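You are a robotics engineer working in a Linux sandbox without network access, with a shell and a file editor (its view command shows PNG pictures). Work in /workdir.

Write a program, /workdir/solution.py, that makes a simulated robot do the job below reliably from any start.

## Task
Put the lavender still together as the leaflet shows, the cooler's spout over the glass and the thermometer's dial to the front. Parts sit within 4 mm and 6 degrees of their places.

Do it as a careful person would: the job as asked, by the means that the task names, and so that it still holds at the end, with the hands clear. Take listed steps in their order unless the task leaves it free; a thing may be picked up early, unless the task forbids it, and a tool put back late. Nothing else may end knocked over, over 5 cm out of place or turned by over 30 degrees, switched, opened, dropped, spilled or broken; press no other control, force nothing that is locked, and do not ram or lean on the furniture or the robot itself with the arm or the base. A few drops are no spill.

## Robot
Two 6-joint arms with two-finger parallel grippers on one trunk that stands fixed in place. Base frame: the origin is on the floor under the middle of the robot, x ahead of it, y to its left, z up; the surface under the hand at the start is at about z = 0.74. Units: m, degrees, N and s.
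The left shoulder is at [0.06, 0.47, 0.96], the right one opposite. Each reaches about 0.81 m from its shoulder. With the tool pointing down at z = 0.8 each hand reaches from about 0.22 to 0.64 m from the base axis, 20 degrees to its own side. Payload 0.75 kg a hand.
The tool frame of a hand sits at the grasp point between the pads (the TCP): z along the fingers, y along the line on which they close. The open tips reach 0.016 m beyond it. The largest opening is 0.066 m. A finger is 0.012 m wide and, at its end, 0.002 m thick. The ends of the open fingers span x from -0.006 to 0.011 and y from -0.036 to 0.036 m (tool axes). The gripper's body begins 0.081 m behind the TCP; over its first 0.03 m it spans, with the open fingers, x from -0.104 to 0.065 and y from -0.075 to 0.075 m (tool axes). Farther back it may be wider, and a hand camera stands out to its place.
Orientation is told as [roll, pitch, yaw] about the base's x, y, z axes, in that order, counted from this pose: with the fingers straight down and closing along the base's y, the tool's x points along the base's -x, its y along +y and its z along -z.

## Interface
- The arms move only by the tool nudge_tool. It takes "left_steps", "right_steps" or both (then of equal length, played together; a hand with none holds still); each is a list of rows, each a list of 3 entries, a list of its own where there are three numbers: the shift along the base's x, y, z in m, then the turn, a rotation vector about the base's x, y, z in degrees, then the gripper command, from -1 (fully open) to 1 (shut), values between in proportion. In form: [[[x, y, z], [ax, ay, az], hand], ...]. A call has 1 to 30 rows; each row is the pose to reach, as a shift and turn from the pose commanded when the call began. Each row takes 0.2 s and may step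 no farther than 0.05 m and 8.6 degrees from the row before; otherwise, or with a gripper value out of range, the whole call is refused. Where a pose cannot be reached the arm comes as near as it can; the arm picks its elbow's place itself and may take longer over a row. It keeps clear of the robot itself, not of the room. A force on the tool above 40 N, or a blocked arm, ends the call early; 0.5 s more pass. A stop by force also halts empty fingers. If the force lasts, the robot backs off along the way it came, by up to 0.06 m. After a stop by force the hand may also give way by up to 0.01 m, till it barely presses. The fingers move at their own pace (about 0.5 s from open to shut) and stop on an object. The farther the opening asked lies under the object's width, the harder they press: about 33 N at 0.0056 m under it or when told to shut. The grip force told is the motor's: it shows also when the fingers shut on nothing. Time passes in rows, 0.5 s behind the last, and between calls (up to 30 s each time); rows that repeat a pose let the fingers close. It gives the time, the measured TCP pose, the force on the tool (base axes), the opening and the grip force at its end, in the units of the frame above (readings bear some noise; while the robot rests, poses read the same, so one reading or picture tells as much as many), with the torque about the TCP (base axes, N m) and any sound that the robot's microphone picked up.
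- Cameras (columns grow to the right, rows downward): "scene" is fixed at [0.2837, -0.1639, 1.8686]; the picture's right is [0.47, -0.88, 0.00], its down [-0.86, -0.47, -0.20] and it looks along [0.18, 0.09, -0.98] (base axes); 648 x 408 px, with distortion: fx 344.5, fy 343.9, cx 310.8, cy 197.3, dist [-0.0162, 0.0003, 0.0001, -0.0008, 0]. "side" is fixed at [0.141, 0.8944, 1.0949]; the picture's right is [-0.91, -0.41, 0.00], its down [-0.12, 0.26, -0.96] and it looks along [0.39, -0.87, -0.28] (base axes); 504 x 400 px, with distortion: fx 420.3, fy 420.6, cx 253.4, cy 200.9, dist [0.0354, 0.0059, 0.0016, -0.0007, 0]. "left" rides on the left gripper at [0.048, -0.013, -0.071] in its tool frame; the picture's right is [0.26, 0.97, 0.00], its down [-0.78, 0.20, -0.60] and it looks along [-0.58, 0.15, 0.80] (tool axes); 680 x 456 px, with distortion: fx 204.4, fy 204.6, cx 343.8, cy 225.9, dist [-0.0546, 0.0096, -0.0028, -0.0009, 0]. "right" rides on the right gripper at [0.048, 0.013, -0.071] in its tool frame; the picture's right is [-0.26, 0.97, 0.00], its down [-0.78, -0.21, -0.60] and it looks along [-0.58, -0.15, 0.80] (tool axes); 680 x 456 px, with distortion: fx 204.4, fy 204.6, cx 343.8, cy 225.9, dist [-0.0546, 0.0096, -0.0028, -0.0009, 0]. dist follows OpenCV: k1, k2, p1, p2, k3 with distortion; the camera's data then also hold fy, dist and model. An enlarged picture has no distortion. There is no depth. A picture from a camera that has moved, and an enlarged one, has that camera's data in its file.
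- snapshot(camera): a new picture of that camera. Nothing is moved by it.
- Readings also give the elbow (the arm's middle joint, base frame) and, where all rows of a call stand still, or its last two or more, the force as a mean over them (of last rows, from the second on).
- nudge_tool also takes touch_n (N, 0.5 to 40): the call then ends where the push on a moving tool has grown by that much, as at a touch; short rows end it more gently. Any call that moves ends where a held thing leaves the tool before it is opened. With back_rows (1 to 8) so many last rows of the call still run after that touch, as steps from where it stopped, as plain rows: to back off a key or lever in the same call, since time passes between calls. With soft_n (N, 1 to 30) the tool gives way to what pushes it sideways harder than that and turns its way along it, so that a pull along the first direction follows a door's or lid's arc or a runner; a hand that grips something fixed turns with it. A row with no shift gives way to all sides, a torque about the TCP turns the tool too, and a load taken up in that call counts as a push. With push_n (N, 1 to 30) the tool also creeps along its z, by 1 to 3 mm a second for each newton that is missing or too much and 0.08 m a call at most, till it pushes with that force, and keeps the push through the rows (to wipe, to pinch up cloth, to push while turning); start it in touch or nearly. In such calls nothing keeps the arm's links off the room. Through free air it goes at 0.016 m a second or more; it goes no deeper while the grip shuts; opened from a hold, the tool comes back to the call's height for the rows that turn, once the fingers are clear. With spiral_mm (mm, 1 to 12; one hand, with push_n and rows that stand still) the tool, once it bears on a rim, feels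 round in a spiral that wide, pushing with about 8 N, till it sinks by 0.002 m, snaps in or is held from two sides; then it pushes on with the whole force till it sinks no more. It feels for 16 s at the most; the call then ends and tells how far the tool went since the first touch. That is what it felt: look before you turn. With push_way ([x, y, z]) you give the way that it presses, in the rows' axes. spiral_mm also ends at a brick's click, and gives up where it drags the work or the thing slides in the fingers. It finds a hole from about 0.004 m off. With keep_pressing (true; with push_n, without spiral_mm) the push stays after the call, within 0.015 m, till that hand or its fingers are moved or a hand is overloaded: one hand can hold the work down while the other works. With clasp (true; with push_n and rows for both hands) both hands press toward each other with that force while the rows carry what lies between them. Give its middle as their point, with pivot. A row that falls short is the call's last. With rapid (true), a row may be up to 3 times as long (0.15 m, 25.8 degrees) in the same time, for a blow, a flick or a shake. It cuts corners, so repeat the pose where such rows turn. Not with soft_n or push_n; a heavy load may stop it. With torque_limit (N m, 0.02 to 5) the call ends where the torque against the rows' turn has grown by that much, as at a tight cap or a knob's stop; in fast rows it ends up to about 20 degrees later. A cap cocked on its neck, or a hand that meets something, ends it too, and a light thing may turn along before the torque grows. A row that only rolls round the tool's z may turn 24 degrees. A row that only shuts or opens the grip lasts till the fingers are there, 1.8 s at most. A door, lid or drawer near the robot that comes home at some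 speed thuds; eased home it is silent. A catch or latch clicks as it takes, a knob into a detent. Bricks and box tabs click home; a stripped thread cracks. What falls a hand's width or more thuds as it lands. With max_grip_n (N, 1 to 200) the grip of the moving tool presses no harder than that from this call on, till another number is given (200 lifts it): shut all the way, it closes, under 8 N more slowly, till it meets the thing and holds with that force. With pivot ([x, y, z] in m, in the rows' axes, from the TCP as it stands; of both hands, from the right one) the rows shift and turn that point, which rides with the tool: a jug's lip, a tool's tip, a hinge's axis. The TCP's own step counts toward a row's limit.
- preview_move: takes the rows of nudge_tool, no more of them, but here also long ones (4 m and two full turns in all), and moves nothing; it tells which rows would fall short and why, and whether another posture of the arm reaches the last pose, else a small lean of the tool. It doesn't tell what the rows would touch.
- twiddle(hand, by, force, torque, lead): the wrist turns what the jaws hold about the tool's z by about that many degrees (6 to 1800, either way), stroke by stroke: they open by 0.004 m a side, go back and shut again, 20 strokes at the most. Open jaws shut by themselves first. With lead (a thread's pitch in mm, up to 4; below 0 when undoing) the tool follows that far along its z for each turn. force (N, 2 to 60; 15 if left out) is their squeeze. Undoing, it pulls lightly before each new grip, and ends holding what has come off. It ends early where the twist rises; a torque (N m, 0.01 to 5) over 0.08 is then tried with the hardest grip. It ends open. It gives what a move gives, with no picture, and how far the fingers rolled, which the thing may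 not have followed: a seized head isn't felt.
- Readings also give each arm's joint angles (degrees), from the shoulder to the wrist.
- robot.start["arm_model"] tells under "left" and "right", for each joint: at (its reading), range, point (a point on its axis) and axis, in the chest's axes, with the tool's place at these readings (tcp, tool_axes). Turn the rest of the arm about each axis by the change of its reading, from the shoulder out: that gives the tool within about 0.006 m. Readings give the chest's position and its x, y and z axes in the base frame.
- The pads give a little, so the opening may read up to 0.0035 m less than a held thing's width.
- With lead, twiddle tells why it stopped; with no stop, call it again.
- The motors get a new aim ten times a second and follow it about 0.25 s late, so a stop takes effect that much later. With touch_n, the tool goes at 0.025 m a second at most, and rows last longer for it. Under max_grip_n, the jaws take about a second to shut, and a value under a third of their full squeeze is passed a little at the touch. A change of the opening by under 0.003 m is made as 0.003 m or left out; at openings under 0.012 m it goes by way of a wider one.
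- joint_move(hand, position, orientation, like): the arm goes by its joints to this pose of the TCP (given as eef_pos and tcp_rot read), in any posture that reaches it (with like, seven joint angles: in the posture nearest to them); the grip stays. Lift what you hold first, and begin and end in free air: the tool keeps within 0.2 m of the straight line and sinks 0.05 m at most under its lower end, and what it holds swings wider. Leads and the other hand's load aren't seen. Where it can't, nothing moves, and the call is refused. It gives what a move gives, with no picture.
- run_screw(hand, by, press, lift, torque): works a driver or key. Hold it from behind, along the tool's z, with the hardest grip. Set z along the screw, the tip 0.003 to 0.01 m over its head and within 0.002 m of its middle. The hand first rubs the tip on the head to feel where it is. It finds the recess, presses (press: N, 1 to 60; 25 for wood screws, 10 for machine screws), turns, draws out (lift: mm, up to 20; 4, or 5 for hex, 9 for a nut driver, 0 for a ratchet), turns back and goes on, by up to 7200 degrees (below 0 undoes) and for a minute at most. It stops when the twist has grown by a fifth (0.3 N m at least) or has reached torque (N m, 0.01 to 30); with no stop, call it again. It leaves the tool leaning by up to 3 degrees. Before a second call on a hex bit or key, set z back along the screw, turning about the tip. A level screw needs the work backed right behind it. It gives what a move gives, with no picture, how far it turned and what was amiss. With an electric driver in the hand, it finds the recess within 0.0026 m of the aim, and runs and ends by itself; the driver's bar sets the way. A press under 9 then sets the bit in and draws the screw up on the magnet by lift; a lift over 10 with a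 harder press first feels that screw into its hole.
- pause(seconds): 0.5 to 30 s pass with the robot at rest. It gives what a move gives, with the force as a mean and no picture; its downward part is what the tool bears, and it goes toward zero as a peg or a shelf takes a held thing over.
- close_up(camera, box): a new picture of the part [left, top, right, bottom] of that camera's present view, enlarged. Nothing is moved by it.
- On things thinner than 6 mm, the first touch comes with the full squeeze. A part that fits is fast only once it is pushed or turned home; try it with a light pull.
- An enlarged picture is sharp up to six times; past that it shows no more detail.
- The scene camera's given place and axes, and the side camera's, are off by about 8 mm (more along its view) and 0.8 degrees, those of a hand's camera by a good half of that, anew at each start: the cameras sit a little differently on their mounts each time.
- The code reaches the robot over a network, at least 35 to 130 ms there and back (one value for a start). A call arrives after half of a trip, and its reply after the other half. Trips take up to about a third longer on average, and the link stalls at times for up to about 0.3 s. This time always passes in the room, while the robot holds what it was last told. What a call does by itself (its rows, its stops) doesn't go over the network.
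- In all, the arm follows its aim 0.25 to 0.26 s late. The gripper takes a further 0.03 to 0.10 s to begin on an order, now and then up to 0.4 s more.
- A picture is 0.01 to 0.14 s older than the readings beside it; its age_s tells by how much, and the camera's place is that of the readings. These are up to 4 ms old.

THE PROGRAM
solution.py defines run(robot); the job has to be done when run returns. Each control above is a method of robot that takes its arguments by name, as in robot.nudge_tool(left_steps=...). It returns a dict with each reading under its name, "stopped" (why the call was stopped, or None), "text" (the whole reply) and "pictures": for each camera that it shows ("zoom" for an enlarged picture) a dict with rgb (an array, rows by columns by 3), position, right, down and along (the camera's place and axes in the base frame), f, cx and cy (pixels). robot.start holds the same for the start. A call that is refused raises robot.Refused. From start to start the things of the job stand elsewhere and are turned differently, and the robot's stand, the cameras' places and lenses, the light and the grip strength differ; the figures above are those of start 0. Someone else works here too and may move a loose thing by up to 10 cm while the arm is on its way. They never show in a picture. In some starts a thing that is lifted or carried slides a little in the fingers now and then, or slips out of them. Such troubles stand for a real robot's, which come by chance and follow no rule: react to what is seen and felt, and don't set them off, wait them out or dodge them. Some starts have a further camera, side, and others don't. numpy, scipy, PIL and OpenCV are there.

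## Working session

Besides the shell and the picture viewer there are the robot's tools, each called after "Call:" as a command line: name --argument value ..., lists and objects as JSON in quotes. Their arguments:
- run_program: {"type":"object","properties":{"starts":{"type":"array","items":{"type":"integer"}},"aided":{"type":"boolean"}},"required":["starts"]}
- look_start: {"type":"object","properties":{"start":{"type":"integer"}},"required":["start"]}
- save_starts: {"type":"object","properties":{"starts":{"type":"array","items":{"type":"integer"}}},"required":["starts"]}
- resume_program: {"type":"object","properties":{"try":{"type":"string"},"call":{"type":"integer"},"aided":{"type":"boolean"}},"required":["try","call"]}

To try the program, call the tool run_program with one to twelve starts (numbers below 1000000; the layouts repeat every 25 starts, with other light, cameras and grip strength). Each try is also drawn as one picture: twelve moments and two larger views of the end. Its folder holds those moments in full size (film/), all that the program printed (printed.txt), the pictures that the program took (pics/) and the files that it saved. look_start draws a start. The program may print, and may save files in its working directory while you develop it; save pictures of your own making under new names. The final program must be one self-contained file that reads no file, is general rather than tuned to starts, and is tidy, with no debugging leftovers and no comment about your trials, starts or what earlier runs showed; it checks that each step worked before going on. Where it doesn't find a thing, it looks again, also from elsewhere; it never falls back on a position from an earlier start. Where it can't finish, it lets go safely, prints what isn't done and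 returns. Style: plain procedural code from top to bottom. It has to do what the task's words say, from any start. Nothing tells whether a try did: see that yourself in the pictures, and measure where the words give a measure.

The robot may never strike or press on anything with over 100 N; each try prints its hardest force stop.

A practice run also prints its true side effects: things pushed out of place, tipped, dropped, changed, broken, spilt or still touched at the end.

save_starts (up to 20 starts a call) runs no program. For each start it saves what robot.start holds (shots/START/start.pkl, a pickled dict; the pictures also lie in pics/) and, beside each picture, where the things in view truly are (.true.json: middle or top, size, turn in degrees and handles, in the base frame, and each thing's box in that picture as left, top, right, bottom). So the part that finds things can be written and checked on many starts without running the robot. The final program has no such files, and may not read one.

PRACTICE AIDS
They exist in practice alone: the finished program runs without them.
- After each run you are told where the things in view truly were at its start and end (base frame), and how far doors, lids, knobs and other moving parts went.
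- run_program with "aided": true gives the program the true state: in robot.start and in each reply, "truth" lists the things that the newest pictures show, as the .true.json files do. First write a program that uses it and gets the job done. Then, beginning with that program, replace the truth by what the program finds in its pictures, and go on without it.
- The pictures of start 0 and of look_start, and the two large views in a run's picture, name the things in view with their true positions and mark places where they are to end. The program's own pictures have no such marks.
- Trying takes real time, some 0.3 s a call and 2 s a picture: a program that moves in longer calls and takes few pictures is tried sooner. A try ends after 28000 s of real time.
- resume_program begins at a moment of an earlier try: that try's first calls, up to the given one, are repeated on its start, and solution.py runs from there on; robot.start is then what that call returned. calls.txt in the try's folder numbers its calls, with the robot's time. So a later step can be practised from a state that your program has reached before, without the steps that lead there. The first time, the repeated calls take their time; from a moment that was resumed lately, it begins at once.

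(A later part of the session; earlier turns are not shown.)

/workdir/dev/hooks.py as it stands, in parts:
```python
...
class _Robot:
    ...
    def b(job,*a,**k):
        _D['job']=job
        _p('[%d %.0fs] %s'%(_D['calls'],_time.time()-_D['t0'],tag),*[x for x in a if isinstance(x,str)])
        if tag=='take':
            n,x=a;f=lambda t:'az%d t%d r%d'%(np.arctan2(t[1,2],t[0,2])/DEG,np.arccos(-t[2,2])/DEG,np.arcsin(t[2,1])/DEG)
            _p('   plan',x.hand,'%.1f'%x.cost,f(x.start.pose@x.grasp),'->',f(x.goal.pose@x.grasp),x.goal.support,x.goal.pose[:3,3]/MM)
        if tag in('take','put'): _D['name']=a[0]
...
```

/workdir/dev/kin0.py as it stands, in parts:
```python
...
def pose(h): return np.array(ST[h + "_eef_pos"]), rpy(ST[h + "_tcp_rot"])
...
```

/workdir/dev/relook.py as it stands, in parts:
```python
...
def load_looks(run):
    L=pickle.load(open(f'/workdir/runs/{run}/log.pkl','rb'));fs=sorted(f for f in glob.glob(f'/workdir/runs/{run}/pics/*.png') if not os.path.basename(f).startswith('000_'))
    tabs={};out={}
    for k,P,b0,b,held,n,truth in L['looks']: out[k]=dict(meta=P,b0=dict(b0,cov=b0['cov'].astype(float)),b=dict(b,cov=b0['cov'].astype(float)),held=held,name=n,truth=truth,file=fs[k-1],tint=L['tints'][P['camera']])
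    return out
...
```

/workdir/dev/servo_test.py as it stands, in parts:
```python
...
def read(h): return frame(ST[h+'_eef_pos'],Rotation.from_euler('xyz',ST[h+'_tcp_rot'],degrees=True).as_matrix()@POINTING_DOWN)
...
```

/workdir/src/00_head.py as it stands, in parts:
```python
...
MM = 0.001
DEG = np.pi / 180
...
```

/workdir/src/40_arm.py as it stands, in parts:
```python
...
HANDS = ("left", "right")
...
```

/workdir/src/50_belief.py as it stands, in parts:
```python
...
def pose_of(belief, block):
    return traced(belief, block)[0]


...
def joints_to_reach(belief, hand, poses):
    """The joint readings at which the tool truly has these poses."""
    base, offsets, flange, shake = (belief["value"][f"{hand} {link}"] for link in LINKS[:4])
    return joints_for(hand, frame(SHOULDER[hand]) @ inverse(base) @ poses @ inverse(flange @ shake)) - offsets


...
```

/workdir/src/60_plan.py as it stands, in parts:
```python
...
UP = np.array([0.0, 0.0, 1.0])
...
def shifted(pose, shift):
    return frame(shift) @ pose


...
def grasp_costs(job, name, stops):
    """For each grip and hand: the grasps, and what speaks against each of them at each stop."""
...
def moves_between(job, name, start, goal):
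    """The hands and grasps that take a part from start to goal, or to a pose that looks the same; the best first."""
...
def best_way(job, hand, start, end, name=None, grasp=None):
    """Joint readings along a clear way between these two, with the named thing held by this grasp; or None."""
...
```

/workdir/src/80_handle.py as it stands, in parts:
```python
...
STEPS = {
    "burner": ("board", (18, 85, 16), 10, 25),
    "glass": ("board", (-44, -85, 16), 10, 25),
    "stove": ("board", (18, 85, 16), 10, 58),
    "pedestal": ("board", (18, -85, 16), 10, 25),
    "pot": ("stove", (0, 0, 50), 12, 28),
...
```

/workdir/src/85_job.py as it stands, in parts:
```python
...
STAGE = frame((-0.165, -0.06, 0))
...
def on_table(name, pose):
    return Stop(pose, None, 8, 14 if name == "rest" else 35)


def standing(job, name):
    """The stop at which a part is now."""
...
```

```bash
cd /workdir && grep -n "MISHAP\|STOPPED" -B6 -A6 runs/016_start3/log.txt | cut -c1-240 | head -120; grep -n "find rest" runs/016_start*/log.txt; cat dev/t_plan.py dev/relook.py dev/base.py
```

```text
353-   glide miss [-2.2  1.1 -2.8] F [0.6, -0.1, -2.5]
354-   look100 right boa19:52 res57:86 gla7:18 buc22:53 coi5:84 pip38:79 dia12:54 sie139:58 | tool [-0.1 -0.3  0. ] inhand [-0.1 -0.9  0.1] [-0.2 -1.   0.2]
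355-       sieve at [ 442.1 -459.3   32.2] tilt 1.7 yaw 0 | est-true [ 3.5 -5.1  0. ] foot 32 tilt 1 yaw 26.0
356-[253 689s] put sieve
357-   look101 right col33:43 dom43:71 sie137:63 | tool [-0.4  0.2  0.3] inhand [-0.1 -0.1 -1.1] [ 0.5 -5.4 -0.6]
358-       sieve at [533.6  83.3 225. ] tilt 6.5 yaw -30 | est-true [ 1.9 -2.  -0.4] foot 222 tilt 6 yaw -5.0
359:   MISHAP 256 the right arm cannot go straight there
360-[256 705s] recover
361-[256 705s] put sieve
362-   look102 right boa2:63 res48:87 ped1:89 buc26:57 col1:82 coi9:75 pip34:81 dia4:24 sie137:55 | tool [-0.3 -0.2 -0.1] inhand [ 0.7 -0.  -1. ] [ 0.1 -1.1 -0.1]
363-       sieve at [ 443.9 -460.6   40.1] tilt 1.0 yaw 0 | est-true [ 3.7 -4.1 -1.1] foot 40 tilt 1 yaw 25.0
364-   glide miss [-0.9  0.1 -0.2] F [0.9, -1.7, -0.9]
365-   settle 0: 1.0,-0.2 -> 1.0,-0.2  trim [0.0, 0.0, 0.0, 0.0, 0.0, 0.0]
--
419-   look119 right pot12:57 col30:66 dom46:72 sie140:63 | tool [-0.3 -0.3 -0.3] inhand [-0.3  0.   0.1] [ 0.1 -0.9 -0.1]
420-       sieve at [531.3  80.6 203.6] tilt 1.4 yaw -30 | est-true [ 1.7 -2.7 -0.6] foot 204 tilt 1 yaw -4.0
421-   settle 6: 1.6,3.4 -> 4.1,-4.4 FAIL trim [-0.02, 1.5, -1.5, 0.07, 1.5, -0.12]
422-   look120 right pot28:68 col44:68 dom47:73 sie144:56 | tool [0.6 0.2 0.7] inhand [-0.3 -0.1 -1.2] [ 0.3 -4.7 -0.2]
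423-       sieve at [529.9  80.7 197.3] tilt 3.9 yaw -30 | est-true [ 1.3 -3.7 -1. ] foot 196 tilt 4 yaw -4.0
424-   settle 6: 0.8,-2.9 -> 16.2,-9.6 FAIL trim [0.02, 1.5, -1.5, -0.05, 1.5, 0.01]
425:   MISHAP 310 the right arm cannot go straight there
426-[310 859s] recover
427-[310 859s] put sieve
428-   look121 right res42:84 ped4:49 buc30:57 col1:84 coi5:87 pip36:79 sie115:62 | tool [-0.2 -0.  -0.1] inhand [-0.2 -0.  -3.8] [  0.7 -27.5  -0. ]
429-       sieve at [ 449.4 -439.2   45.4] tilt 28.1 yaw 1 | est-true [ 4.3 -5.6  0.6] foot 30 tilt 27 yaw 28.0
430-   glide miss [ 0.3 -0.2 -6.3] F [1.7, 0.8, -2.6]
431-   settle 1: 1.3,-6.3 -> 0.7,-4.0  trim [0.05, 0.98, -1.09, 0.04, 1.06, -0.07]
--
464-   glide miss [-2.7  1.3 -2.5] F [-2.3, 0.8, -2.2]
465-   look130 right boa23:55 res57:87 gla9:32 buc16:60 coi8:75 pip40:85 dia19:52 sie138:56 | tool [-0.2  0.  -0.2] inhand [ 1.  -0.3 -4.3] [-0.1 -2.8  0.2]
466-       sieve at [ 441.8 -459.2   33.2] tilt 4.9 yaw 0 | est-true [ 3.8 -4.9 -1.2] foot 32 tilt 4 yaw 22.0
467-[339 942s] put sieve
468-   look131 right col36:39 dom39:68 sie142:60 | tool [-0.3 -0.2 -0. ] inhand [-0.1  0.  -0. ] [-0.  -1.2  0.1]
469-       sieve at [530.6  79.4 219.5] tilt 1.2 yaw -30 | est-true [ 2.2 -2.  -0.7] foot 219 tilt 1 yaw -8.0
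470:   MISHAP 342 the right arm cannot go straight there
471-[342 957s] recover
472-[342 957s] put sieve
473-   look132 right boa13:56 res55:86 gla5:12 buc23:56 coi5:88 pip38:81 dia13:46 sie140:61 | tool [-0.2 -0.1  0. ] inhand [ 0.2  0.  -0.6] [ 0.   0.7 -0. ]
474-       sieve at [ 445.1 -462.    40.1] tilt 0.4 yaw 0 | est-true [ 3.9 -5.1 -1.1] foot 40 tilt 2 yaw 22.0
475-   glide miss [-0.7  0.3 -0.2] F [-3.2, 1.1, -0.9]
476-   settle 0: 1.2,-0.2 -> 1.2,-0.2  trim [-0.04, 0.22, -0.1, 0.23, 0.3, -0.19]
--
618-   lower True
619-   opening 32.0 -> 32.0 force 0.0
620-   glide miss [ 0.4 -1.6  0.7] F [-0.5, -0.1, -0.8]
621-   look167 right boa89:81 sto22:13 pot69:70 col27:66 dom15:67 pip108:88 | tool [0.4 0.4 0.3]
622-       pipe at [532.9  81.7 174.5] tilt 0.4 yaw -1 | est-true [ 1.5 -1.9  0.9] foot 190 tilt 0 yaw -1.0
623-   seated pipe True [0.5 0.7 0.6]
624:   MISHAP 450 there is no way to move the rest
625-[450 1290s] recover
626-   opening 52.0 -> 51.8 force 0.1
627-   glide miss [-0.2 -1.  -0.6] F [1.2, 0.0, -1.7]
628-[453 1302s] take_stock
629-[454 1302s] search_with_hands
630:   MISHAP 454 there is no way to move the rest
631-[454 1305s] recover
632-[454 1305s] take_stock
633-[455 1308s] search_with_hands
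634:   MISHAP 455 there is no way to move the rest
635-[455 1310s] recover
636-[455 1310s] take_stock
637-[456 1313s] search_with_hands
638:   MISHAP 456 there is no way to move the rest
runs/016_start0/log.txt:3:   find rest True rest at [ 672.  -290.1   -0. ] tilt 0.0 yaw -9
runs/016_start11/log.txt:3:   find rest True rest at [ 693.  -236.2   -0. ] tilt 0.0 yaw 26
runs/016_start3/log.txt:3:   find rest True rest at [ 724.9 -229.9   -0. ] tilt 0.0 yaw 30
runs/016_start5/log.txt:3:   find rest True rest at [ 675.5 -161.8   -0. ] tilt 0.0 yaw 4
exec(open('dev/t_fit.py').read().split("if __name__")[0])
B=frame([.5124,0,TABLE])
def f(job,h,a): return 'az%4d t%3d r%3d q%s'%(np.arctan2(a[1,2],a[0,2])/DEG,np.arccos(-a[2,2])/DEG,np.arcsin(a[2,1])/DEG,np.round(joints_to_reach(job['belief'],h,a)/DEG).astype(int))
def make_job(s):
    st,T=shot(s);b=set_arms(truth_belief(first_belief(st['pictures']),T),st);b=with_riders(b,['pipe','dial'])
    far=max(apply(T[n],CLOUDS[n])[:,0].max() for n in T if T[n][1,3]>0)
    return {'belief':b,'leaflet':max(.7,far+.02),'held':{h:None for h in HANDS},'opening':{h:.04 for h in HANDS},'done':[],'on rest':['pipe','dial']},T
def show(job,s,n,goal,quiet=False):
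    t=time.time();m=best_move(job,n,goal)
    if m is None: print(s,n,'NONE',len(moves_between(job,n,standing(job,n),goal)))
    elif not quiet or m.cost>3.3: print(s,'%-8s'%n,m.hand[0],'%.1f'%m.cost,f(job,m.hand,m.start.pose@m.grasp),'->',f(job,m.hand,m.goal.pose@m.grasp),'%.1fs'%(time.time()-t),flush=True)
    job['belief']=with_frame(job['belief'],n,goal.pose,np.zeros(6))
if __name__=='__main__':
  for s in [int(a) for a in sys.argv[1:]]:
    job,T=make_job(s)
    for n in STEPS:
        if n=='dial': show(job,s,'rest',on_table('rest',B@STAGE))
        show(job,s,n,seat_of(job,n),True);job['done'].append(n)
    show(job,s,'rest',on_table('rest',T['rest']))
exec(open('/workdir/dev/base.py').read())
def load_looks(run):
    L=pickle.load(open(f'/workdir/runs/{run}/log.pkl','rb'));fs=sorted(f for f in glob.glob(f'/workdir/runs/{run}/pics/*.png') if not os.path.basename(f).startswith('000_'))
    tabs={};out={}
    for k,P,b0,b,held,n,truth in L['looks']: out[k]=dict(meta=P,b0=dict(b0,cov=b0['cov'].astype(float)),b=dict(b,cov=b0['cov'].astype(float)),held=held,name=n,truth=truth,file=fs[k-1],tint=L['tints'][P['camera']])
    return out
_T={}
def pic_of(l):
    key=tuple(l['tint'])
    if key not in _T: _T[key]=colour_table(l['tint'])
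    return prepare(dict(l['meta'],rgb=cv2.imread(l['file'])[...,::-1].copy()),_T[key])
def overlay(l,b=None,names=None,focus=None,size=(680,456),raw=False):
    P=pic_of(l);b=b or l['b'];lines=expected_lines(b,P,names or things_in(b),3)
    s=1;im=None
    if focus:
        u=lines['pixel'][lines['name']==focus];c=(u.min(0)+u.max(0))/2;h=max(np.ptp(u,axis=0)/size)*.75*np.array(size);s=size[0]/h[0]/2
        im=draw(P,None if raw else lines,s);x,y=((c-h)*s).astype(int)
        im=cv2.warpAffine(im,np.float32([[1,0,-x],[0,1,-y]]),size)
    return im if im is not None else draw(P,None if raw else lines)
if __name__=='__main__':
    L=load_looks(sys.argv[1]);focus=sys.argv[2] if sys.argv[2]!='-' else None
    sheet([overlay(L[int(k.rstrip('r'))],focus=focus,raw=k.endswith('r')) for k in sys.argv[3:]],2,'/workdir/v/a.png')
import os;os.environ["OPENBLAS_NUM_THREADS"]="1"
import pickle,glob,json,time,sys
for f in sorted(glob.glob('/workdir/src/[0-8]*.py')): exec(compile(open(f).read(),f,'exec'))
np.set_printoptions(suppress=True, precision=2, linewidth=200)
TN={'spirit burner':'burner','stove ring':'stove','still pot':'pot','still column':'column','lavender sieve':'sieve','onion dome':'dome','catch glass':'glass','cooler pedestal':'pedestal','cooler bucket':'bucket','cooling coil':'coil','swan neck pipe':'pipe','dial thermometer':'dial'}
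def true_poses(truth):
    out={}
    for n,t in truth.items():
        if n not in TN: continue
        k=TN[n];R=about('z',(t['yaw']+90)*DEG)
        off={'bucket':(10.5,0,0),'pipe':(0,85,0)}.get(k,(0,0,0))
        p=np.array(t['centre'])+R@np.array(off)*MM;p[2]=TABLE
        out[k]=frame(p,R)
    if 'pipe' in out: out['rest']=out['pipe'].copy()
    return out
def draw(P,lines,scale=1,extra=None):
    im=cv2.resize(P['rgb'][...,::-1],None,fx=scale,fy=scale,interpolation=cv2.INTER_CUBIC).copy()
    if lines is not None:
        for i,u in enumerate((lines['pixel']+0.5)*scale-0.5):
            col=(0,255,0) if extra is None or extra[i] else (255,0,255)
            cv2.circle(im,(int(round(u[0]*16)),int(round(u[1]*16))),12,col,-1,cv2.LINE_AA,4)
    return im
def sheet(ims,cols,path,size=None):
    if size: ims=[cv2.resize(i,size,interpolation=cv2.INTER_AREA) for i in ims]
    h=max(i.shape[0] for i in ims);w=max(i.shape[1] for i in ims)
    ims=[cv2.copyMakeBorder(i,0,h-i.shape[0],0,w-i.shape[1],0) for i in ims]
    ims+=[ims[0]*0]*(-len(ims)%cols)
    cv2.imwrite(path,np.vstack([np.hstack(ims[i:i+cols]) for i in range(0,len(ims),cols)]))
R0=np.diag([-1.,1,-1])
def read_tool(st,h): return frame(st[h+'_eef_pos'],Rotation.from_euler('xyz',st[h+'_tcp_rot'],degrees=True).as_matrix()@R0)
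def warp(P,cam,c,u,v,w,h,s):
    a=(np.arange(w)-w/2)/s/1000;b=(h/2-np.arange(h))/s/1000
    X=np.array(c)+a[None,:,None]*np.array(u)+b[:,None,None]*np.array(v)
    U=project(P,apply(inverse(cam),X)).astype('f')
    return cv2.remap(P['rgb'][...,::-1],U[...,0],U[...,1],cv2.INTER_CUBIC)
def grid(im,s,step=10,c=(0,0),lab=2):
    h,w=im.shape[:2];o=im.copy();G=[(k,int(round(w/2+(k*step-c[0])*s)),int(round(h/2-(k*step-c[1])*s))) for k in range(-60,61)]
    for k,x,y in G: cv2.line(o,(x,0),(x,h),(255,255,0),1);cv2.line(o,(0,y),(w,y),(255,255,0),1)
    o=cv2.addWeighted(o,0.25,im,0.75,0)
    for k,x,y in G:
        if k%lab==0: cv2.putText(o,str(k*step),(x-8,12),0,0.4,(0,0,255),1);cv2.putText(o,str(k*step),(0,y+4),0,0.4,(0,0,255),1)
    return o
def shot(s):
    st=pickle.load(open(f'/workdir/shots/{s}/start.pkl','rb'));tr={}
    for f in glob.glob(f'/workdir/shots/{s}/pics/*.true.json'):
        for t in json.load(open(f))['things']: tr[t['name']]=t
    return st,true_poses(tr)
```

View /workdir/runs/016_start3/film.png

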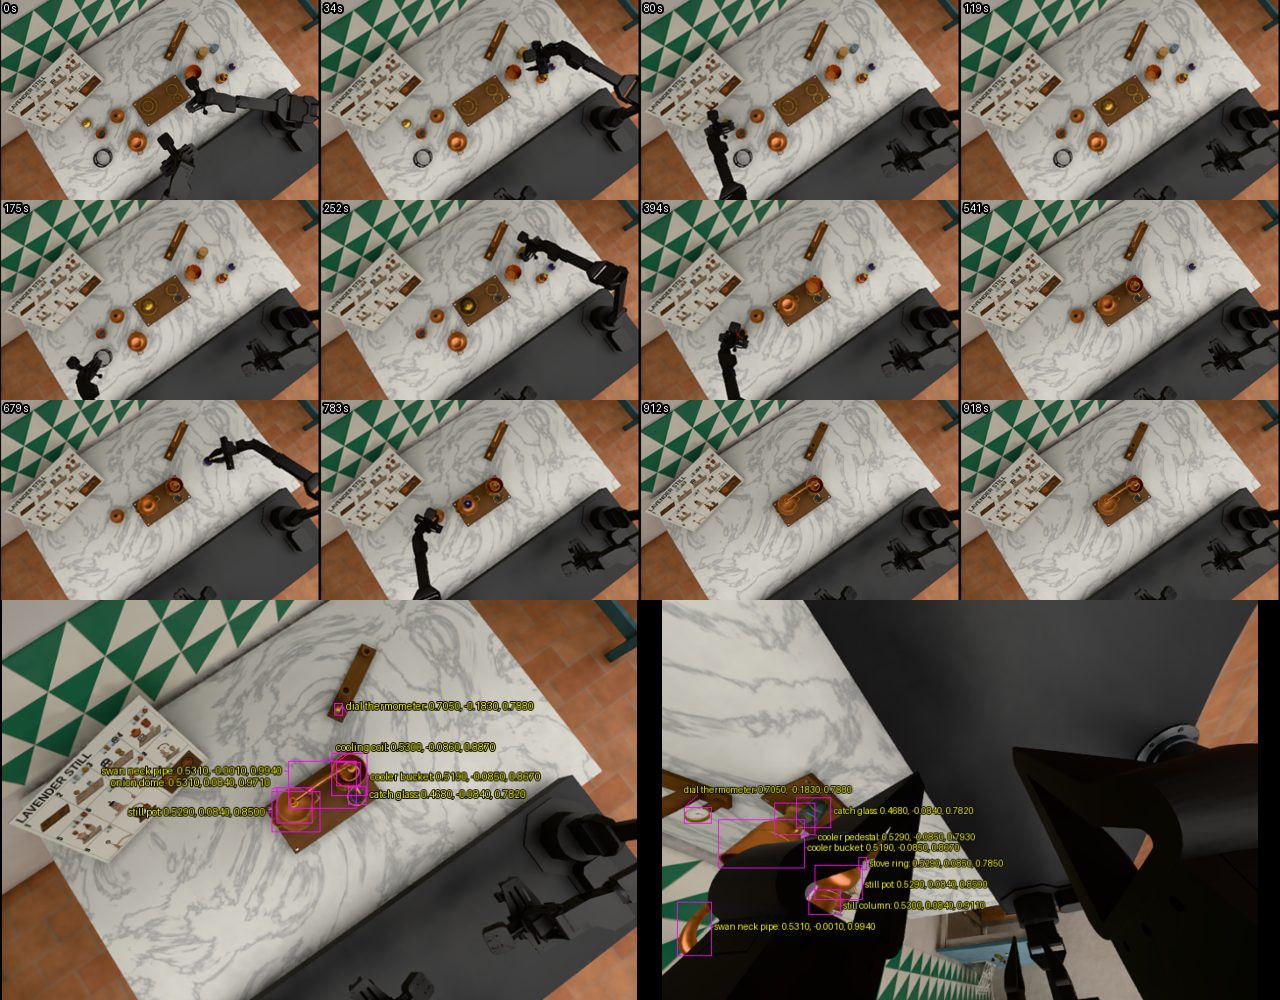

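```bash
cd /workdir && sed -n 338,545p runs/016_start3/log.txt | cut -c1-200 | grep -v "^   look.*xxxx"
```

```text
   seated coil True [-2.2 -1.8 -0.5]
[244 667s] take sieve
   plan right 3.2 az79 t55 r0 -> az50 t55 r0 column [529.7  80.4 895. ]
   look97 right boa36:49 res49:87 gla15:37 sto6:44 ped13:59 pot3:83 buc38:54 col7:71 coi8:83 pip37:79 dia9:32 sie130:62 | tool [-0.2  0.2 -0.1]
       sieve at [ 444.5 -460.6   -0. ] tilt 0.0 yaw 0 | est-true [ 3.4 -4.7 -0.2] foot 0 tilt 0 yaw 27.0
   glide miss [ 0.6 -0.4  0.3] F [-0.2, 0.3, 0.8]
   settle 0: 0.7,0.3 -> 0.7,0.3  trim [0.0, 0.0, 0.0, 0.0, 0.0, 0.0]
   look98 right boa28:49 res47:86 bur1:0 gla10:36 sto7:47 ped15:75 pot3:84 buc43:49 col4:68 coi7:81 pip28:81 sie144:59 | tool [-0.2 -0.1 -0.1]
       sieve at [ 444.6 -460.8   -0. ] tilt 0.0 yaw 0 | est-true [ 3.6 -4.8 -0.2] foot 0 tilt 0 yaw 27.0
   glide miss [ 0.4 -0.3 -0.3] F [0.4, -0.7, -0.7]
   settle 0: 0.5,-0.3 -> 0.5,-0.3  trim [0.0, 0.0, 0.0, 0.0, 0.0, 0.0]
   look99 right boa9:48 res37:86 bur2:40 gla16:22 sto6:57 ped9:57 pot5:85 buc42:49 col3:86 coi5:85 pip20:82 sie148:57 | tool [-0.2  0.   0.3]
       sieve at [ 444.3 -461.5   -0. ] tilt 0.0 yaw 0 | est-true [ 3.3 -5.6 -0.2] foot 0 tilt 0 yaw 27.0
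   settle 0: 0.7,0.1 -> 0.7,0.1  trim [0.0, 0.0, 0.0, 0.0, 0.0, 0.0]
   opening 0.0 -> 10.1 force 33.1
   glide miss [-2.2  1.1 -2.8] F [0.6, -0.1, -2.5]
   look100 right boa19:52 res57:86 gla7:18 buc22:53 coi5:84 pip38:79 dia12:54 sie139:58 | tool [-0.1 -0.3  0. ] inhand [-0.1 -0.9  0.1] [-0.2 -1.   0.2]
       sieve at [ 442.1 -459.3   32.2] tilt 1.7 yaw 0 | est-true [ 3.5 -5.1  0. ] foot 32 tilt 1 yaw 26.0
[253 689s] put sieve
   look101 right col33:43 dom43:71 sie137:63 | tool [-0.4  0.2  0.3] inhand [-0.1 -0.1 -1.1] [ 0.5 -5.4 -0.6]
       sieve at [533.6  83.3 225. ] tilt 6.5 yaw -30 | est-true [ 1.9 -2.  -0.4] foot 222 tilt 6 yaw -5.0
   MISHAP 256 the right arm cannot go straight there
[256 705s] recover
[256 705s] put sieve
   look102 right boa2:63 res48:87 ped1:89 buc26:57 col1:82 coi9:75 pip34:81 dia4:24 sie137:55 | tool [-0.3 -0.2 -0.1] inhand [ 0.7 -0.  -1. ] [ 0.1 -1.1 -0.1]
       sieve at [ 443.9 -460.6   40.1] tilt 1.0 yaw 0 | est-true [ 3.7 -4.1 -1.1] foot 40 tilt 1 yaw 25.0
   glide miss [-0.9  0.1 -0.2] F [0.9, -1.7, -0.9]
   settle 0: 1.0,-0.2 -> 1.0,-0.2  trim [0.0, 0.0, 0.0, 0.0, 0.0, 0.0]
   look103 right boa1:36 res44:87 ped3:59 buc30:62 coi8:80 pip34:82 sie144:60 | tool [-0.1  0.   0.1] inhand [ 0.   0.  -0.3] [ 0.1 -0.  -0.1]
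       sieve at [ 443.2 -460.5   35.2] tilt 0.1 yaw 0 | est-true [ 3.2 -3.6 -0. ] foot 35 tilt 1 yaw 25.0
   glide miss [ 0.3 -0.5  0.4] F [1.0, -1.4, 0.1]
   settle 0: 0.4,0.4 -> 0.4,0.4  trim [0.0, 0.0, 0.0, 0.0, 0.0, 0.0]
   look104 right res32:88 ped6:88 buc27:51 coi5:86 pip29:83 sie141:60 | tool [ 0.  -0.2 -0.2] inhand [-0.2 -0.   0.3] [ 0.1 -0.9 -0.1]
       sieve at [ 444.9 -460.     8.1] tilt 1.0 yaw 0 | est-true [ 3.7 -3.5 -1.1] foot 8 tilt 1 yaw 25.0
   settle 0: 0.8,0.1 -> 0.8,0.1  trim [0.0, 0.0, 0.0, 0.0, 0.0, 0.0]
   glide miss [ 0.1 -0.3  1.2] F [-0.8, -0.2, 1.8]
   settle 0: 0.2,0.7 -> 0.2,0.7  trim [0.0, 0.0, 0.0, 0.0, 0.0, 0.0]
   look105 right boa7:51 res30:86 ped7:85 buc25:57 coi5:82 pip29:77 sie142:58 | tool [-0.1  0.3  0.2] inhand [-0.1 -0.   0.2] [-0.  -0.5  0. ]
       sieve at [ 444.2 -459.7   -0.2] tilt 0.7 yaw -0 | est-true [ 3.2 -3.1 -1.4] foot 0 tilt 2 yaw 24.0
   lower True
   opening 32.0 -> 31.7 force 0.0
   glide miss [-0.8  0.6 -1.4] F [-2.4, 1.0, -1.2]
   look106 right boa28:43 res29:88 gla17:35 sto11:45 ped13:66 pot6:84 buc39:47 col8:69 coi7:85 pip26:73 sie125:56 | tool [ 0.3 -0.2 -0.3]
       sieve at [ 444.7 -461.    -0.6] tilt 1.3 yaw -0 | est-true [ 4.4 -3.6 -0.8] foot 0 tilt 0 yaw 24.0
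[269 748s] take_stock
   find sieve True sieve at [ 444.1 -461.7   -0. ] tilt 0.0 yaw 0 | est-true [ 4.1 -3.7 -0.2] foot 0 tilt 0 yaw 24.0
[273 753s] search_with_hands
[273 753s] take sieve
   plan right 3.2 az80 t55 r0 -> az50 t55 r0 column [529.9  80.6 894.9]
   look111 right boa35:48 res51:87 gla14:32 sto5:34 ped13:65 pot3:84 buc39:49 col9:68 coi5:85 pip41:80 dia9:37 sie129:62 | tool [-0.1 -0.  -0.1]
       sieve at [ 444.1 -461.9   -0. ] tilt 0.3 yaw -0 | est-true [ 4.  -4.  -0.2] foot 0 tilt 0 yaw 24.0
   glide miss [-1.7  0.  -0.8] F [-2.8, 0.1, 0.3]
   settle 0: 1.7,-0.8 -> 1.7,-0.8  trim [0.0, 0.0, 0.0, 0.0, 0.0, 0.0]
   look112 right boa29:51 res47:87 gla13:41 sto3:75 ped15:65 pot4:85 buc44:50 col5:64 coi5:86 pip27:84 sie146:57 | tool [0.1 0.1 0.1]
       sieve at [ 444.3 -462.1   -0.2] tilt 0.2 yaw 0 | est-true [ 4.3 -4.2 -0.4] foot 0 tilt 0 yaw 24.0
   glide miss [-0.9 -0.2 -0.1] F [1.2, -0.8, -0.2]
   settle 0: 0.9,-0.1 -> 0.9,-0.1  trim [0.0, 0.0, 0.0, 0.0, 0.0, 0.0]
   look113 right boa17:44 res34:88 bur1:0 gla15:25 sto5:65 ped8:58 pot4:85 buc43:49 col4:69 coi6:85 pip21:79 sie144:58 | tool [-0.  -0.2  0.1]
       sieve at [ 444.6 -460.8   -0.7] tilt 1.3 yaw 0 | est-true [ 4.4 -3.5 -0.9] foot 0 tilt 0 yaw 24.0
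   settle 2: 1.1,0.6 -> 0.3,0.6  trim [-0.06, 0.21, -0.13, 0.23, 0.16, -0.29]
   opening 0.0 -> 10.1 force 33.6
   glide miss [-1.8  1.2 -2.8] F [-1.8, 1.1, -3.2]
   look114 right boa20:55 res60:88 gla9:26 buc20:60 coi6:85 pip39:82 dia18:51 sie139:58 | tool [-0.2 -0.1  0.1] inhand [-0.  -0.4 -0.8] [-0.1  0.1  0.2]
       sieve at [ 442.3 -460.    32. ] tilt 1.6 yaw 0 | est-true [ 3.4 -4.9 -1.2] foot 32 tilt 1 yaw 24.0
[284 776s] put sieve
   look115 right col36:39 dom41:71 sie138:65 | tool [-0.2  0.1  0.2] inhand [ 0.2  0.1 -1.3] [-0.3 -3.8  0.5]
       sieve at [531.9  81.5 222.3] tilt 4.4 yaw -30 | est-true [ 1.5 -2.4 -0. ] foot 221 tilt 3 yaw -4.0
   glide miss [ 1.2 -1.9  0.3] F [3.7, 4.1, 0.3]
   settle 1: 2.5,0.3 -> 0.8,0.8  trim [-0.02, 0.35, -0.38, 0.26, 0.25, -0.24]
   look116 right pot4:57 col31:53 dom42:70 sie142:64 | tool [-0.7 -0.8 -0.4] inhand [ 0.1  0.  -0.6] [-0.3 -1.   0.4]
       sieve at [529.4  79.7 213.6] tilt 1.3 yaw -29 | est-true [ 2.1 -2.9 -0.6] foot 214 tilt 1 yaw -4.0
   glide miss [-0.9 -0.3 -0.3] F [0.7, -0.1, -1.1]
   settle 1: 1.1,-0.3 -> 0.3,1.0  trim [-0.02, 0.61, -0.88, 0.18, 0.48, -0.17]
   look117 right pot18:66 col36:66 dom50:69 sie139:65 | tool [-0.4 -0.1 -0.4] inhand [ 0.1  0.  -0.3] [ 0.  -0.3  0. ]
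       sieve at [529.3  80.4 200.7] tilt 0.6 yaw -29 | est-true [ 2.  -2.7 -0.5] foot 200 tilt 2 yaw -4.0
   settle 0: 0.7,0.7 -> 0.7,0.7  trim [-0.02, 0.61, -0.88, 0.18, 0.48, -0.17]
   glide miss [-0.1  0.7  9.7] F [3.5, 2.6, 1.7]
   look118 right pot16:55 col38:73 dom49:72 sie140:57 | tool [0.6 0.2 0.2] inhand [ 0.3 -0.  -0.4] [-0.1  0.5  0.1]
       sieve at [530.4  81.9 194.4] tilt 0.9 yaw -29 | est-true [ 1.  -3.5 -0.8] foot 194 tilt 1 yaw -4.0
   lower False
   glide miss [ 0.9 -0.5  0.7] F [3.7, 4.0, -1.0]
   look119 right pot12:57 col30:66 dom46:72 sie140:63 | tool [-0.3 -0.3 -0.3] inhand [-0.3  0.   0.1] [ 0.1 -0.9 -0.1]
       sieve at [531.3  80.6 203.6] tilt 1.4 yaw -30 | est-true [ 1.7 -2.7 -0.6] foot 204 tilt 1 yaw -4.0
   settle 6: 1.6,3.4 -> 4.1,-4.4 FAIL trim [-0.02, 1.5, -1.5, 0.07, 1.5, -0.12]
   look120 right pot28:68 col44:68 dom47:73 sie144:56 | tool [0.6 0.2 0.7] inhand [-0.3 -0.1 -1.2] [ 0.3 -4.7 -0.2]
       sieve at [529.9  80.7 197.3] tilt 3.9 yaw -30 | est-true [ 1.3 -3.7 -1. ] foot 196 tilt 4 yaw -4.0
   settle 6: 0.8,-2.9 -> 16.2,-9.6 FAIL trim [0.02, 1.5, -1.5, -0.05, 1.5, 0.01]
   MISHAP 310 the right arm cannot go straight there
[310 859s] recover
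[310 859s] put sieve
   look121 right res42:84 ped4:49 buc30:57 col1:84 coi5:87 pip36:79 sie115:62 | tool [-0.2 -0.  -0.1] inhand [-0.2 -0.  -3.8] [  0.7 -27.5  -0. ]
       sieve at [ 449.4 -439.2   45.4] tilt 28.1 yaw 1 | est-true [ 4.3 -5.6  0.6] foot 30 tilt 27 yaw 28.0
   glide miss [ 0.3 -0.2 -6.3] F [1.7, 0.8, -2.6]
   settle 1: 1.3,-6.3 -> 0.7,-4.0  trim [0.05, 0.98, -1.09, 0.04, 1.06, -0.07]
   look122 right boa17:51 res11:87 sto2:24 ped18:60 buc46:58 col6:78 coi12:75 pip48:83 sie120:57 | tool [-0.1  0.1 -0.1] inhand [0.1 0.  0.2] [-0.1  0.   0. ]
       sieve at [ 443.7 -461.    30.7] tilt 1.2 yaw 0 | est-true [ 4.3 -4.1 -0.5] foot 30 tilt 2 yaw 25.0
   glide miss [ 1.3  0.4 -3.2] F [-0.5, 0.2, -0.7]
   settle 3: 0.9,-3.2 -> 1.4,-1.9  trim [0.09, 0.11, -0.34, 0.15, 0.29, -0.07]
   look123 right boa23:46 res9:88 sto5:55 ped22:62 buc50:63 col3:87 coi12:69 pip51:83 sie116:55 | tool [-0.1 -0.1 -0. ] inhand [ 0.  -0.1 -0. ] [ 0.1 -0.2 -0. ]
       sieve at [ 443.  -460.8    6.1] tilt 0.5 yaw 0 | est-true [ 4.2 -4.  -0.1] foot 6 tilt 1 yaw 25.0
   settle 0: 1.4,-1.9 -> 1.4,-1.9  trim [0.09, 0.11, -0.34, 0.15, 0.29, -0.07]
   glide miss [1.2 0.2 1.6] F [-2.5, 0.7, 1.1]
   settle 0: 1.3,1.1 -> 1.3,1.1  trim [0.09, 0.11, -0.34, 0.15, 0.29, -0.07]
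   look124 right boa19:42 res10:87 sto1:0 ped21:62 buc47:64 col1:85 coi11:78 pip50:79 sie116:50 | tool [ 0. -0. -0.] inhand [-0.1  0.   0.2] [ 0.1 -0.4 -0. ]
       sieve at [ 445.5 -460.8   -0. ] tilt 0.6 yaw -0 | est-true [ 4.4 -4.1 -0.2] foot 0 tilt 0 yaw 24.0
   lower True
   opening 32.0 -> 32.0 force 0.1
   glide miss [-0.4 -1.  -1.1] F [3.2, -0.5, -1.8]
   look125 right boa43:48 res5:87 bur1:45 gla39:39 sto13:57 ped19:53 pot10:82 buc53:60 col11:79 coi12:72 sie106:51 | tool [ 0.2 -0.3 -0.2]
       sieve at [ 445.4 -461.3   -0.6] tilt 0.7 yaw -0 | est-true [ 4.1 -4.5 -0.8] foot 0 tilt 0 yaw 24.0
[328 918s] take_stock
[329 919s] search_with_hands
[329 919s] take sieve
   plan right 3.2 az79 t55 r0 -> az50 t55 r0 column [529.2  80.3 895.3]
   look127 right boa37:51 res51:87 gla14:30 sto6:24 ped13:60 pot3:86 buc39:45 col8:70 coi6:85 pip42:83 dia9:40 sie131:61 | tool [-0.   0.1 -0.2]
       sieve at [ 445.5 -461.4   -0.5] tilt 0.8 yaw -0 | est-true [ 4.2 -4.7 -0.7] foot 0 tilt 0 yaw 24.0
   glide miss [-1.6  0.1 -1. ] F [-1.9, 1.1, 0.7]
   settle 0: 1.7,-1.0 -> 1.7,-1.0  trim [0.0, 0.0, 0.0, 0.0, 0.0, 0.0]
   look128 right boa30:49 res48:88 bur1:2 gla13:33 sto4:48 ped16:70 pot3:84 buc40:52 col5:62 coi5:86 pip27:80 dia1:15 sie144:59 | tool [ 0.1 -0.1  0.2]
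       sieve at [ 445.4 -461.3   -0.5] tilt 0.5 yaw -0 | est-true [ 4.2 -4.6 -0.7] foot 0 tilt 0 yaw 24.0
   glide miss [-0.4 -0.5 -0.1] F [0.5, -0.9, 0.5]
   settle 0: 0.6,-0.1 -> 0.6,-0.1  trim [0.0, 0.0, 0.0, 0.0, 0.0, 0.0]
   look129 right boa16:42 res35:87 bur2:38 gla14:29 sto5:63 ped8:54 pot4:85 buc43:51 col4:66 coi5:87 pip20:78 sie144:58 | tool [-0.1 -0.3  0. ]
       sieve at [ 445.6 -459.5   -0.9] tilt 1.7 yaw -0 | est-true [ 4.4 -3.4 -1.1] foot 0 tilt 0 yaw 24.0
   settle 1: 1.6,0.4 -> 0.6,0.1  trim [-0.04, 0.22, -0.1, 0.23, 0.3, -0.19]
   opening 0.0 -> 7.9 force 33.2
   glide miss [-2.7  1.3 -2.5] F [-2.3, 0.8, -2.2]
   look130 right boa23:55 res57:87 gla9:32 buc16:60 coi8:75 pip40:85 dia19:52 sie138:56 | tool [-0.2  0.  -0.2] inhand [ 1.  -0.3 -4.3] [-0.1 -2.8  0.2]
       sieve at [ 441.8 -459.2   33.2] tilt 4.9 yaw 0 | est-true [ 3.8 -4.9 -1.2] foot 32 tilt 4 yaw 22.0
[339 942s] put sieve
   look131 right col36:39 dom39:68 sie142:60 | tool [-0.3 -0.2 -0. ] inhand [-0.1  0.  -0. ] [-0.  -1.2  0.1]
       sieve at [530.6  79.4 219.5] tilt 1.2 yaw -30 | est-true [ 2.2 -2.  -0.7] foot 219 tilt 1 yaw -8.0
   MISHAP 342 the right arm cannot go straight there
[342 957s] recover
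[342 957s] put sieve
   look132 right boa13:56 res55:86 gla5:12 buc23:56 coi5:88 pip38:81 dia13:46 sie140:61 | tool [-0.2 -0.1  0. ] inhand [ 0.2  0.  -0.6] [ 0.   0.7 -0. ]
       sieve at [ 445.1 -462.    40.1] tilt 0.4 yaw 0 | est-true [ 3.9 -5.1 -1.1] foot 40 tilt 2 yaw 22.0
   glide miss [-0.7  0.3 -0.2] F [-3.2, 1.1, -0.9]
   settle 0: 1.2,-0.2 -> 1.2,-0.2  trim [-0.04, 0.22, -0.1, 0.23, 0.3, -0.19]
   look133 right boa12:42 res55:87 gla5:3 buc23:54 coi6:85 pip36:81 dia12:50 sie142:58 | tool [ 0.  -0.1  0.1] inhand [ 0.2  0.  -0.2] [-0.1  0.6  0.1]
       sieve at [ 444.2 -461.5   34.3] tilt 0.2 yaw -0 | est-true [ 3.2 -5.6  0.1] foot 34 tilt 1 yaw 22.0
   glide miss [-0.2  0.4 -0.2] F [0.6, -0.3, -0.1]
   settle 0: 0.8,-0.2 -> 0.8,-0.2  trim [-0.04, 0.22, -0.1, 0.23, 0.3, -0.19]
   look134 right boa2:53 res49:86 ped2:81 buc25:59 coi7:80 pip34:81 dia2:3 sie143:58 | tool [-0.2  0.1 -0. ] inhand [-0.4 -0.   0.7] [ 0.1 -1.2 -0.1]
       sieve at [ 445.1 -458.8    7.1] tilt 2.0 yaw 0 | est-true [ 3.9 -3.8 -1.2] foot 8 tilt 1 yaw 22.0
   settle 0: 2.5,-0.3 -> 2.5,-0.3  trim [-0.04, 0.22, -0.1, 0.23, 0.3, -0.19]
   glide miss [-0.1 -0.9  1.4] F [0.0, -1.2, 1.6]
   settle 0: 0.5,0.9 -> 0.5,0.9  trim [-0.04, 0.22, -0.1, 0.23, 0.3, -0.19]
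   look135 right boa1:3 res43:86 ped4:59 buc24:53 coi6:85 pip30:84 sie140:55 | tool [ 0.1 -0.1  0. ] inhand [-0.  -0.   0.2] [-0.1 -1.3  0.2]
       sieve at [ 445.3 -460.4   -0.8] tilt 2.3 yaw -0 | est-true [ 4.1 -3.7 -1. ] foot 0 tilt 0 yaw 22.0
   lower True
   opening 32.0 -> 32.0 force 0.2
   glide miss [-1.5  0.6 -1.7] F [-1.0, 1.1, -2.1]
   look136 right boa30:52 res47:88 gla14:36 sto6:33 ped13:68 pot6:84 buc44:42 col8:75 coi6:85 pip35:77 dia3:12 sie130:60 | tool [ 0.2  0.1 -0.3]
       sieve at [ 445.5 -461.2   -0.7] tilt 1.8 yaw -0 | est-true [ 4.1 -4.1 -0.9] foot 0 tilt 0 yaw 22.0
[355 999s] take_stock
[356 1000s] search_with_hands
[356 1001s] take sieve
   plan right 3.3 az79 t56 r0 -> az50 t55 r0 column [529.2  80.3 895.1]
   look138 right boa41:48 res52:88 bur1:2 gla16:28 sto6:38 ped13:63 pot3:86 buc38:44 col9:60 coi6:85 pip46:81 dia13:35 sie128:64 | tool [-0.   0.  -0.1]
       sieve at [ 445.2 -461.8   -0.6] tilt 1.4 yaw -0 | est-true [ 3.9 -4.5 -0.8] foot 0 tilt 0 yaw 22.0
   glide miss [-0.5 -0.1 -0.7] F [3.2, -1.9, -1.6]
   settle 0: 0.6,-0.7 -> 0.6,-0.7  trim [0.0, 0.0, 0.0, 0.0, 0.0, 0.0]
   look139 right boa29:45 res46:87 bur1:0 gla11:38 sto4:52 ped16:63 pot3:84 buc37:46 col6:61 coi5:86 pip27:77 dia3:7 sie144:56 | tool [-0.2  0.1  0. ]
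       sieve at [ 445.  -462.2   -0.5] tilt 0.9 yaw -0 | est-true [ 3.8 -4.6 -0.7] foot 0 tilt 0 yaw 22.0
   glide miss [-0.9 -0.5 -0.2] F [-1.9, 0.4, 0.4]
   settle 1: 1.1,-0.1 -> 0.7,-0.1  trim [0.05, -0.01, -0.04, -0.0, -0.04, -0.05]
   look140 right boa18:42 res35:83 bur1:0 gla15:29 sto5:68 ped8:57 pot4:85 buc43:51 col5:71 coi4:87 pip21:75 sie142:60 | tool [ 0.  -0.2  0.2]
       sieve at [ 445.6 -460.3   -1. ] tilt 1.9 yaw -0 | est-true [ 4.4 -3.3 -1.2] foot 0 tilt 0 yaw 22.0
   settle 1: 1.8,0.6 -> 0.4,0.4  trim [0.04, 0.19, -0.14, 0.19, 0.17, -0.2]
   opening 0.0 -> 8.3 force 33.3
   glide miss [-0.8  0.9 -2.7] F [2.6, -0.5, -3.9]
   look141 right boa29:52 res57:87 gla9:32 buc17:54 coi4:82 pip39:82 dia18:58 sie137:59 | tool [-0.1 -0.1 -0.1] inhand [ 0.5 -0.4 -3.1] [-0.6 -1.3  0.9]
       sieve at [ 443.4 -460.6   32.6] tilt 3.8 yaw -0 | est-true [ 3.8 -4.6 -1.7] foot 32 tilt 3 yaw 23.0
[367 1023s] put sieve
   look142 right col31:40 dom41:69 sie138:63 | tool [0.1 0.2 0.7] inhand [-0.3 -0.  -0.3] [ 0.  -1.2 -0. ]
       sieve at [530.1  81.2 224.1] tilt 1.8 yaw -29 | est-true [ 1.4 -2.5 -0.1] foot 224 tilt 0 yaw -6.0
   glide miss [-0.5 -0.9  2.4] F [0.5, 0.0, -0.1]
   settle 0: 1.0,2.4 -> 1.0,2.4  trim [0.04, 0.19, -0.14, 0.19, 0.17, -0.2]
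   look143 right pot1:3 col31:43 dom41:73 sie141:61 | tool [-0.   0.2 -0. ] inhand [ 0.   0.  -0.1] [ 0.  -0.2  0. ]
       sieve at [528.8  79.6 215.4] tilt 0.3 yaw -29 | est-true [ 1.6 -2.5  0.2] foot 214 tilt 2 yaw -6.0
   glide miss [-0.1 -1.1  1.8] F [-7.9, -8.2, -3.4]
   settle 3: 1.2,1.8 -> 0.2,2.4  trim [0.09, 0.37, -0.16, 0.01, -0.03, -0.13]
   look144 right pot8:69 col35:64 dom44:72 sie140:64 | tool [ 0.3  0.1 -0.2] inhand [ 0.   0.  -0.1] [ 0.1  0.  -0.1]
       sieve at [529.4  80.2 202.2] tilt 0.5 yaw -30 | est-true [ 2.1 -2.8  0. ] foot 201 tilt 2 yaw -7.0
   settle 1: 0.2,2.2 -> 0.5,-0.7  trim [0.08, 0.37, -0.06, 0.03, -0.09, -0.09]
   glide miss [-0.2  0.7  2.3] F [6.4, 8.8, 2.5]
   glide miss [-0.3  0.1  2.8] F [-2.2, -1.8, -0.3]
   glide miss [-0.3  0.4  1.4] F [-2.4, -1.5, 0.0]
   settle 0: 0.9,0.9 -> 0.9,0.9  trim [0.08, 0.37, -0.06, 0.03, -0.09, -0.09]
   look145 right pot51:77 col142:78 dom40:70 sie42:48 | tool [0.6 0.2 0.2] inhand [-0.6 -0.2  0.5] [-0.5  1.8  0.7]
       sieve at [528.7  80.9 155.4] tilt 1.5 yaw -30 | est-true [ 1.4 -2.9  0.2] foot 155 tilt 1 yaw -6.0
   lower True
   opening 32.0 -> 32.4 force 0.1
   glide miss [ 0.6 -0.3 -1.3] F [11.3, 12.5, 1.7]
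   look146 right pot18:59 col75:73 dom43:72 sie83:49 | tool [ 0.1  0.  -0.1]
       sieve at [527.9  80.2 154.7] tilt 0.9 yaw -29 | est-true [ 1.4 -3.6 -0.5] foot 155 tilt 0 yaw -6.0
   seated sieve True [-1.1  0.  -0.3]
[385 1081s] take dome
   plan left 0.8 az-60 t35 r0 -> az-49 t35 r0 column [529.2  80.3 928.1]
   look147 left boa120:59 res3:23 bur9:17 gla1:15 sto80:47 pot39:77 dom127:76 | tool [0.1 0.  0.1]
       dome at [580.6 259.3  -0.1] tilt 0.1 yaw 0 | est-true [-0.4 -2.6 -0.3] foot 0 tilt 0 yaw -9.0
   glide miss [0.2 1.  0.4] F [1.1, 0.2, -1.0]
   settle 0: 1.0,0.4 -> 1.0,0.4  trim [0.0, 0.0, 0.0, 0.0, 0.0, 0.0]
   look148 left boa119:62 res3:35 bur11:32 gla3:8 sto80:43 pot26:81 dom145:78 | tool [-0.1 -0.   0.1]
       dome at [580.4 259.3  -0.1] tilt 0.1 yaw 0 | est-true [-0.5 -2.6 -0.3] foot 0 tilt 0 yaw -9.0
   glide miss [-1.  -0.4 -0.7] F [1.2, -0.7, -0.8]
   settle 1: 1.1,-0.7 -> 0.1,-0.8  trim [-0.01, -0.04, 0.04, -0.01, -0.14, -0.03]
```

```bash
cd /workdir
cat > dev/dbg_rest.py <<'EOF'
exec(open('dev/relook.py').read().split("if __name__")[0])
L=load_looks('016_start3');l=L[167];b=l['b']
job={'belief':b,'leaflet':.7,'held':{h:None for h in HANDS},'opening':{h:.032 for h in HANDS},'done':list(STEPS)[:-1],'on rest':['dial']}
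print(pose_of(b,'rest'),b['value']['right joints']/DEG)
goal=on_table('rest',pose_of(b,'board')@STAGE);start=standing(job,'rest')
for hand,grip,grasps,alike,c in grasp_costs(job,'rest',(start,goal)):
    print(hand,np.isfinite(c[0]).sum(),np.isfinite(c[1]).sum(),np.isfinite(c.sum(0)).sum())
ms=moves_between(job,'rest',start,goal)
def f(job,h,a): return 'az%4d t%3d r%3d q%s'%(np.arctan2(a[1,2],a[0,2])/DEG,np.arccos(-a[2,2])/DEG,np.arcsin(a[2,1])/DEG,np.round(joints_to_reach(job['belief'],h,a)/DEG).astype(int))
for m in ms:
    ends = [joints_to_reach(b, m.hand, shifted(stop.pose, UP * stop.clear * MM) @ m.grasp) for stop in (m.start, m.goal)]
    print('%.1f'%m.cost,f(job,m.hand,m.start.pose@m.grasp),f(job,m.hand,m.goal.pose@m.grasp),best_way(job,m.hand,*ends,'rest',m.grasp) is not None)
EOF
python3 dev/dbg_rest.py
```

```text
[[ 0.86 -0.51  0.    0.73]
 [ 0.51  0.86 -0.   -0.22]
 [-0.    0.    1.    0.74]
 [ 0.    0.    0.    1.  ]] [ 0.    0.22 -0.35  0.14 -2.76  0.  ]
left 0 361 0
right 76 700 44
2.5 az  20 t 44 r  0 q[20 62 44  0 33 -2] az  -9 t 45 r  0 q[ 70  38  92 -56  60 113] False
2.6 az  10 t 44 r  0 q[ 22  63  42 -16  35  20] az -19 t 45 r  0 q[ 70  42  84 -51  69 115] False
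2.6 az  30 t 44 r  0 q[ 18  63  42  16  35 -25] az   0 t 45 r  0 q[ 69  34  99 -63  51 112] False
2.7 az  10 t 49 r  0 q[ 23  60  50 -25  26  29] az -19 t 50 r  0 q[ 72  43  84 -56  71 119] False
2.8 az  20 t 49 r  0 q[20 59 51  0 22 -2] az  -9 t 50 r  0 q[ 72  39  93 -62  62 118] False
2.8 az  30 t 49 r  0 q[ 17  60  50  25  26 -34] az   0 t 50 r  0 q[ 71  36 100 -70  54 119] False
3.0 az   0 t 49 r  0 q[ 25  63  44 -38  35  48] az -29 t 50 r  0 q[ 71  47  75 -51  80 120] False
3.1 az  40 t 49 r  0 q[ 15  63  44  38  35 -53] az  10 t 50 r  0 q[ 69  32 106 -79  45 120] False
3.2 az  20 t 39 r  0 q[20 66 33  0 44 -2] az  -9 t 40 r  0 q[ 69  37  91 -50  58 107] False
3.2 az   0 t 54 r  0 q[ 26  61  50 -53  29  63] az -29 t 55 r  0 q[ 73  49  75 -55  83 123] False
3.3 az   0 t 44 r  0 q[ 25  66  36 -27  43  37] az -29 t 45 r  0 q[ 70  46  76 -47  77 118] False
3.4 az  40 t 44 r  0 q[ 15  66  36  27  43 -42] az  10 t 45 r  0 q[ 68  31 105 -70  43 111] False
```

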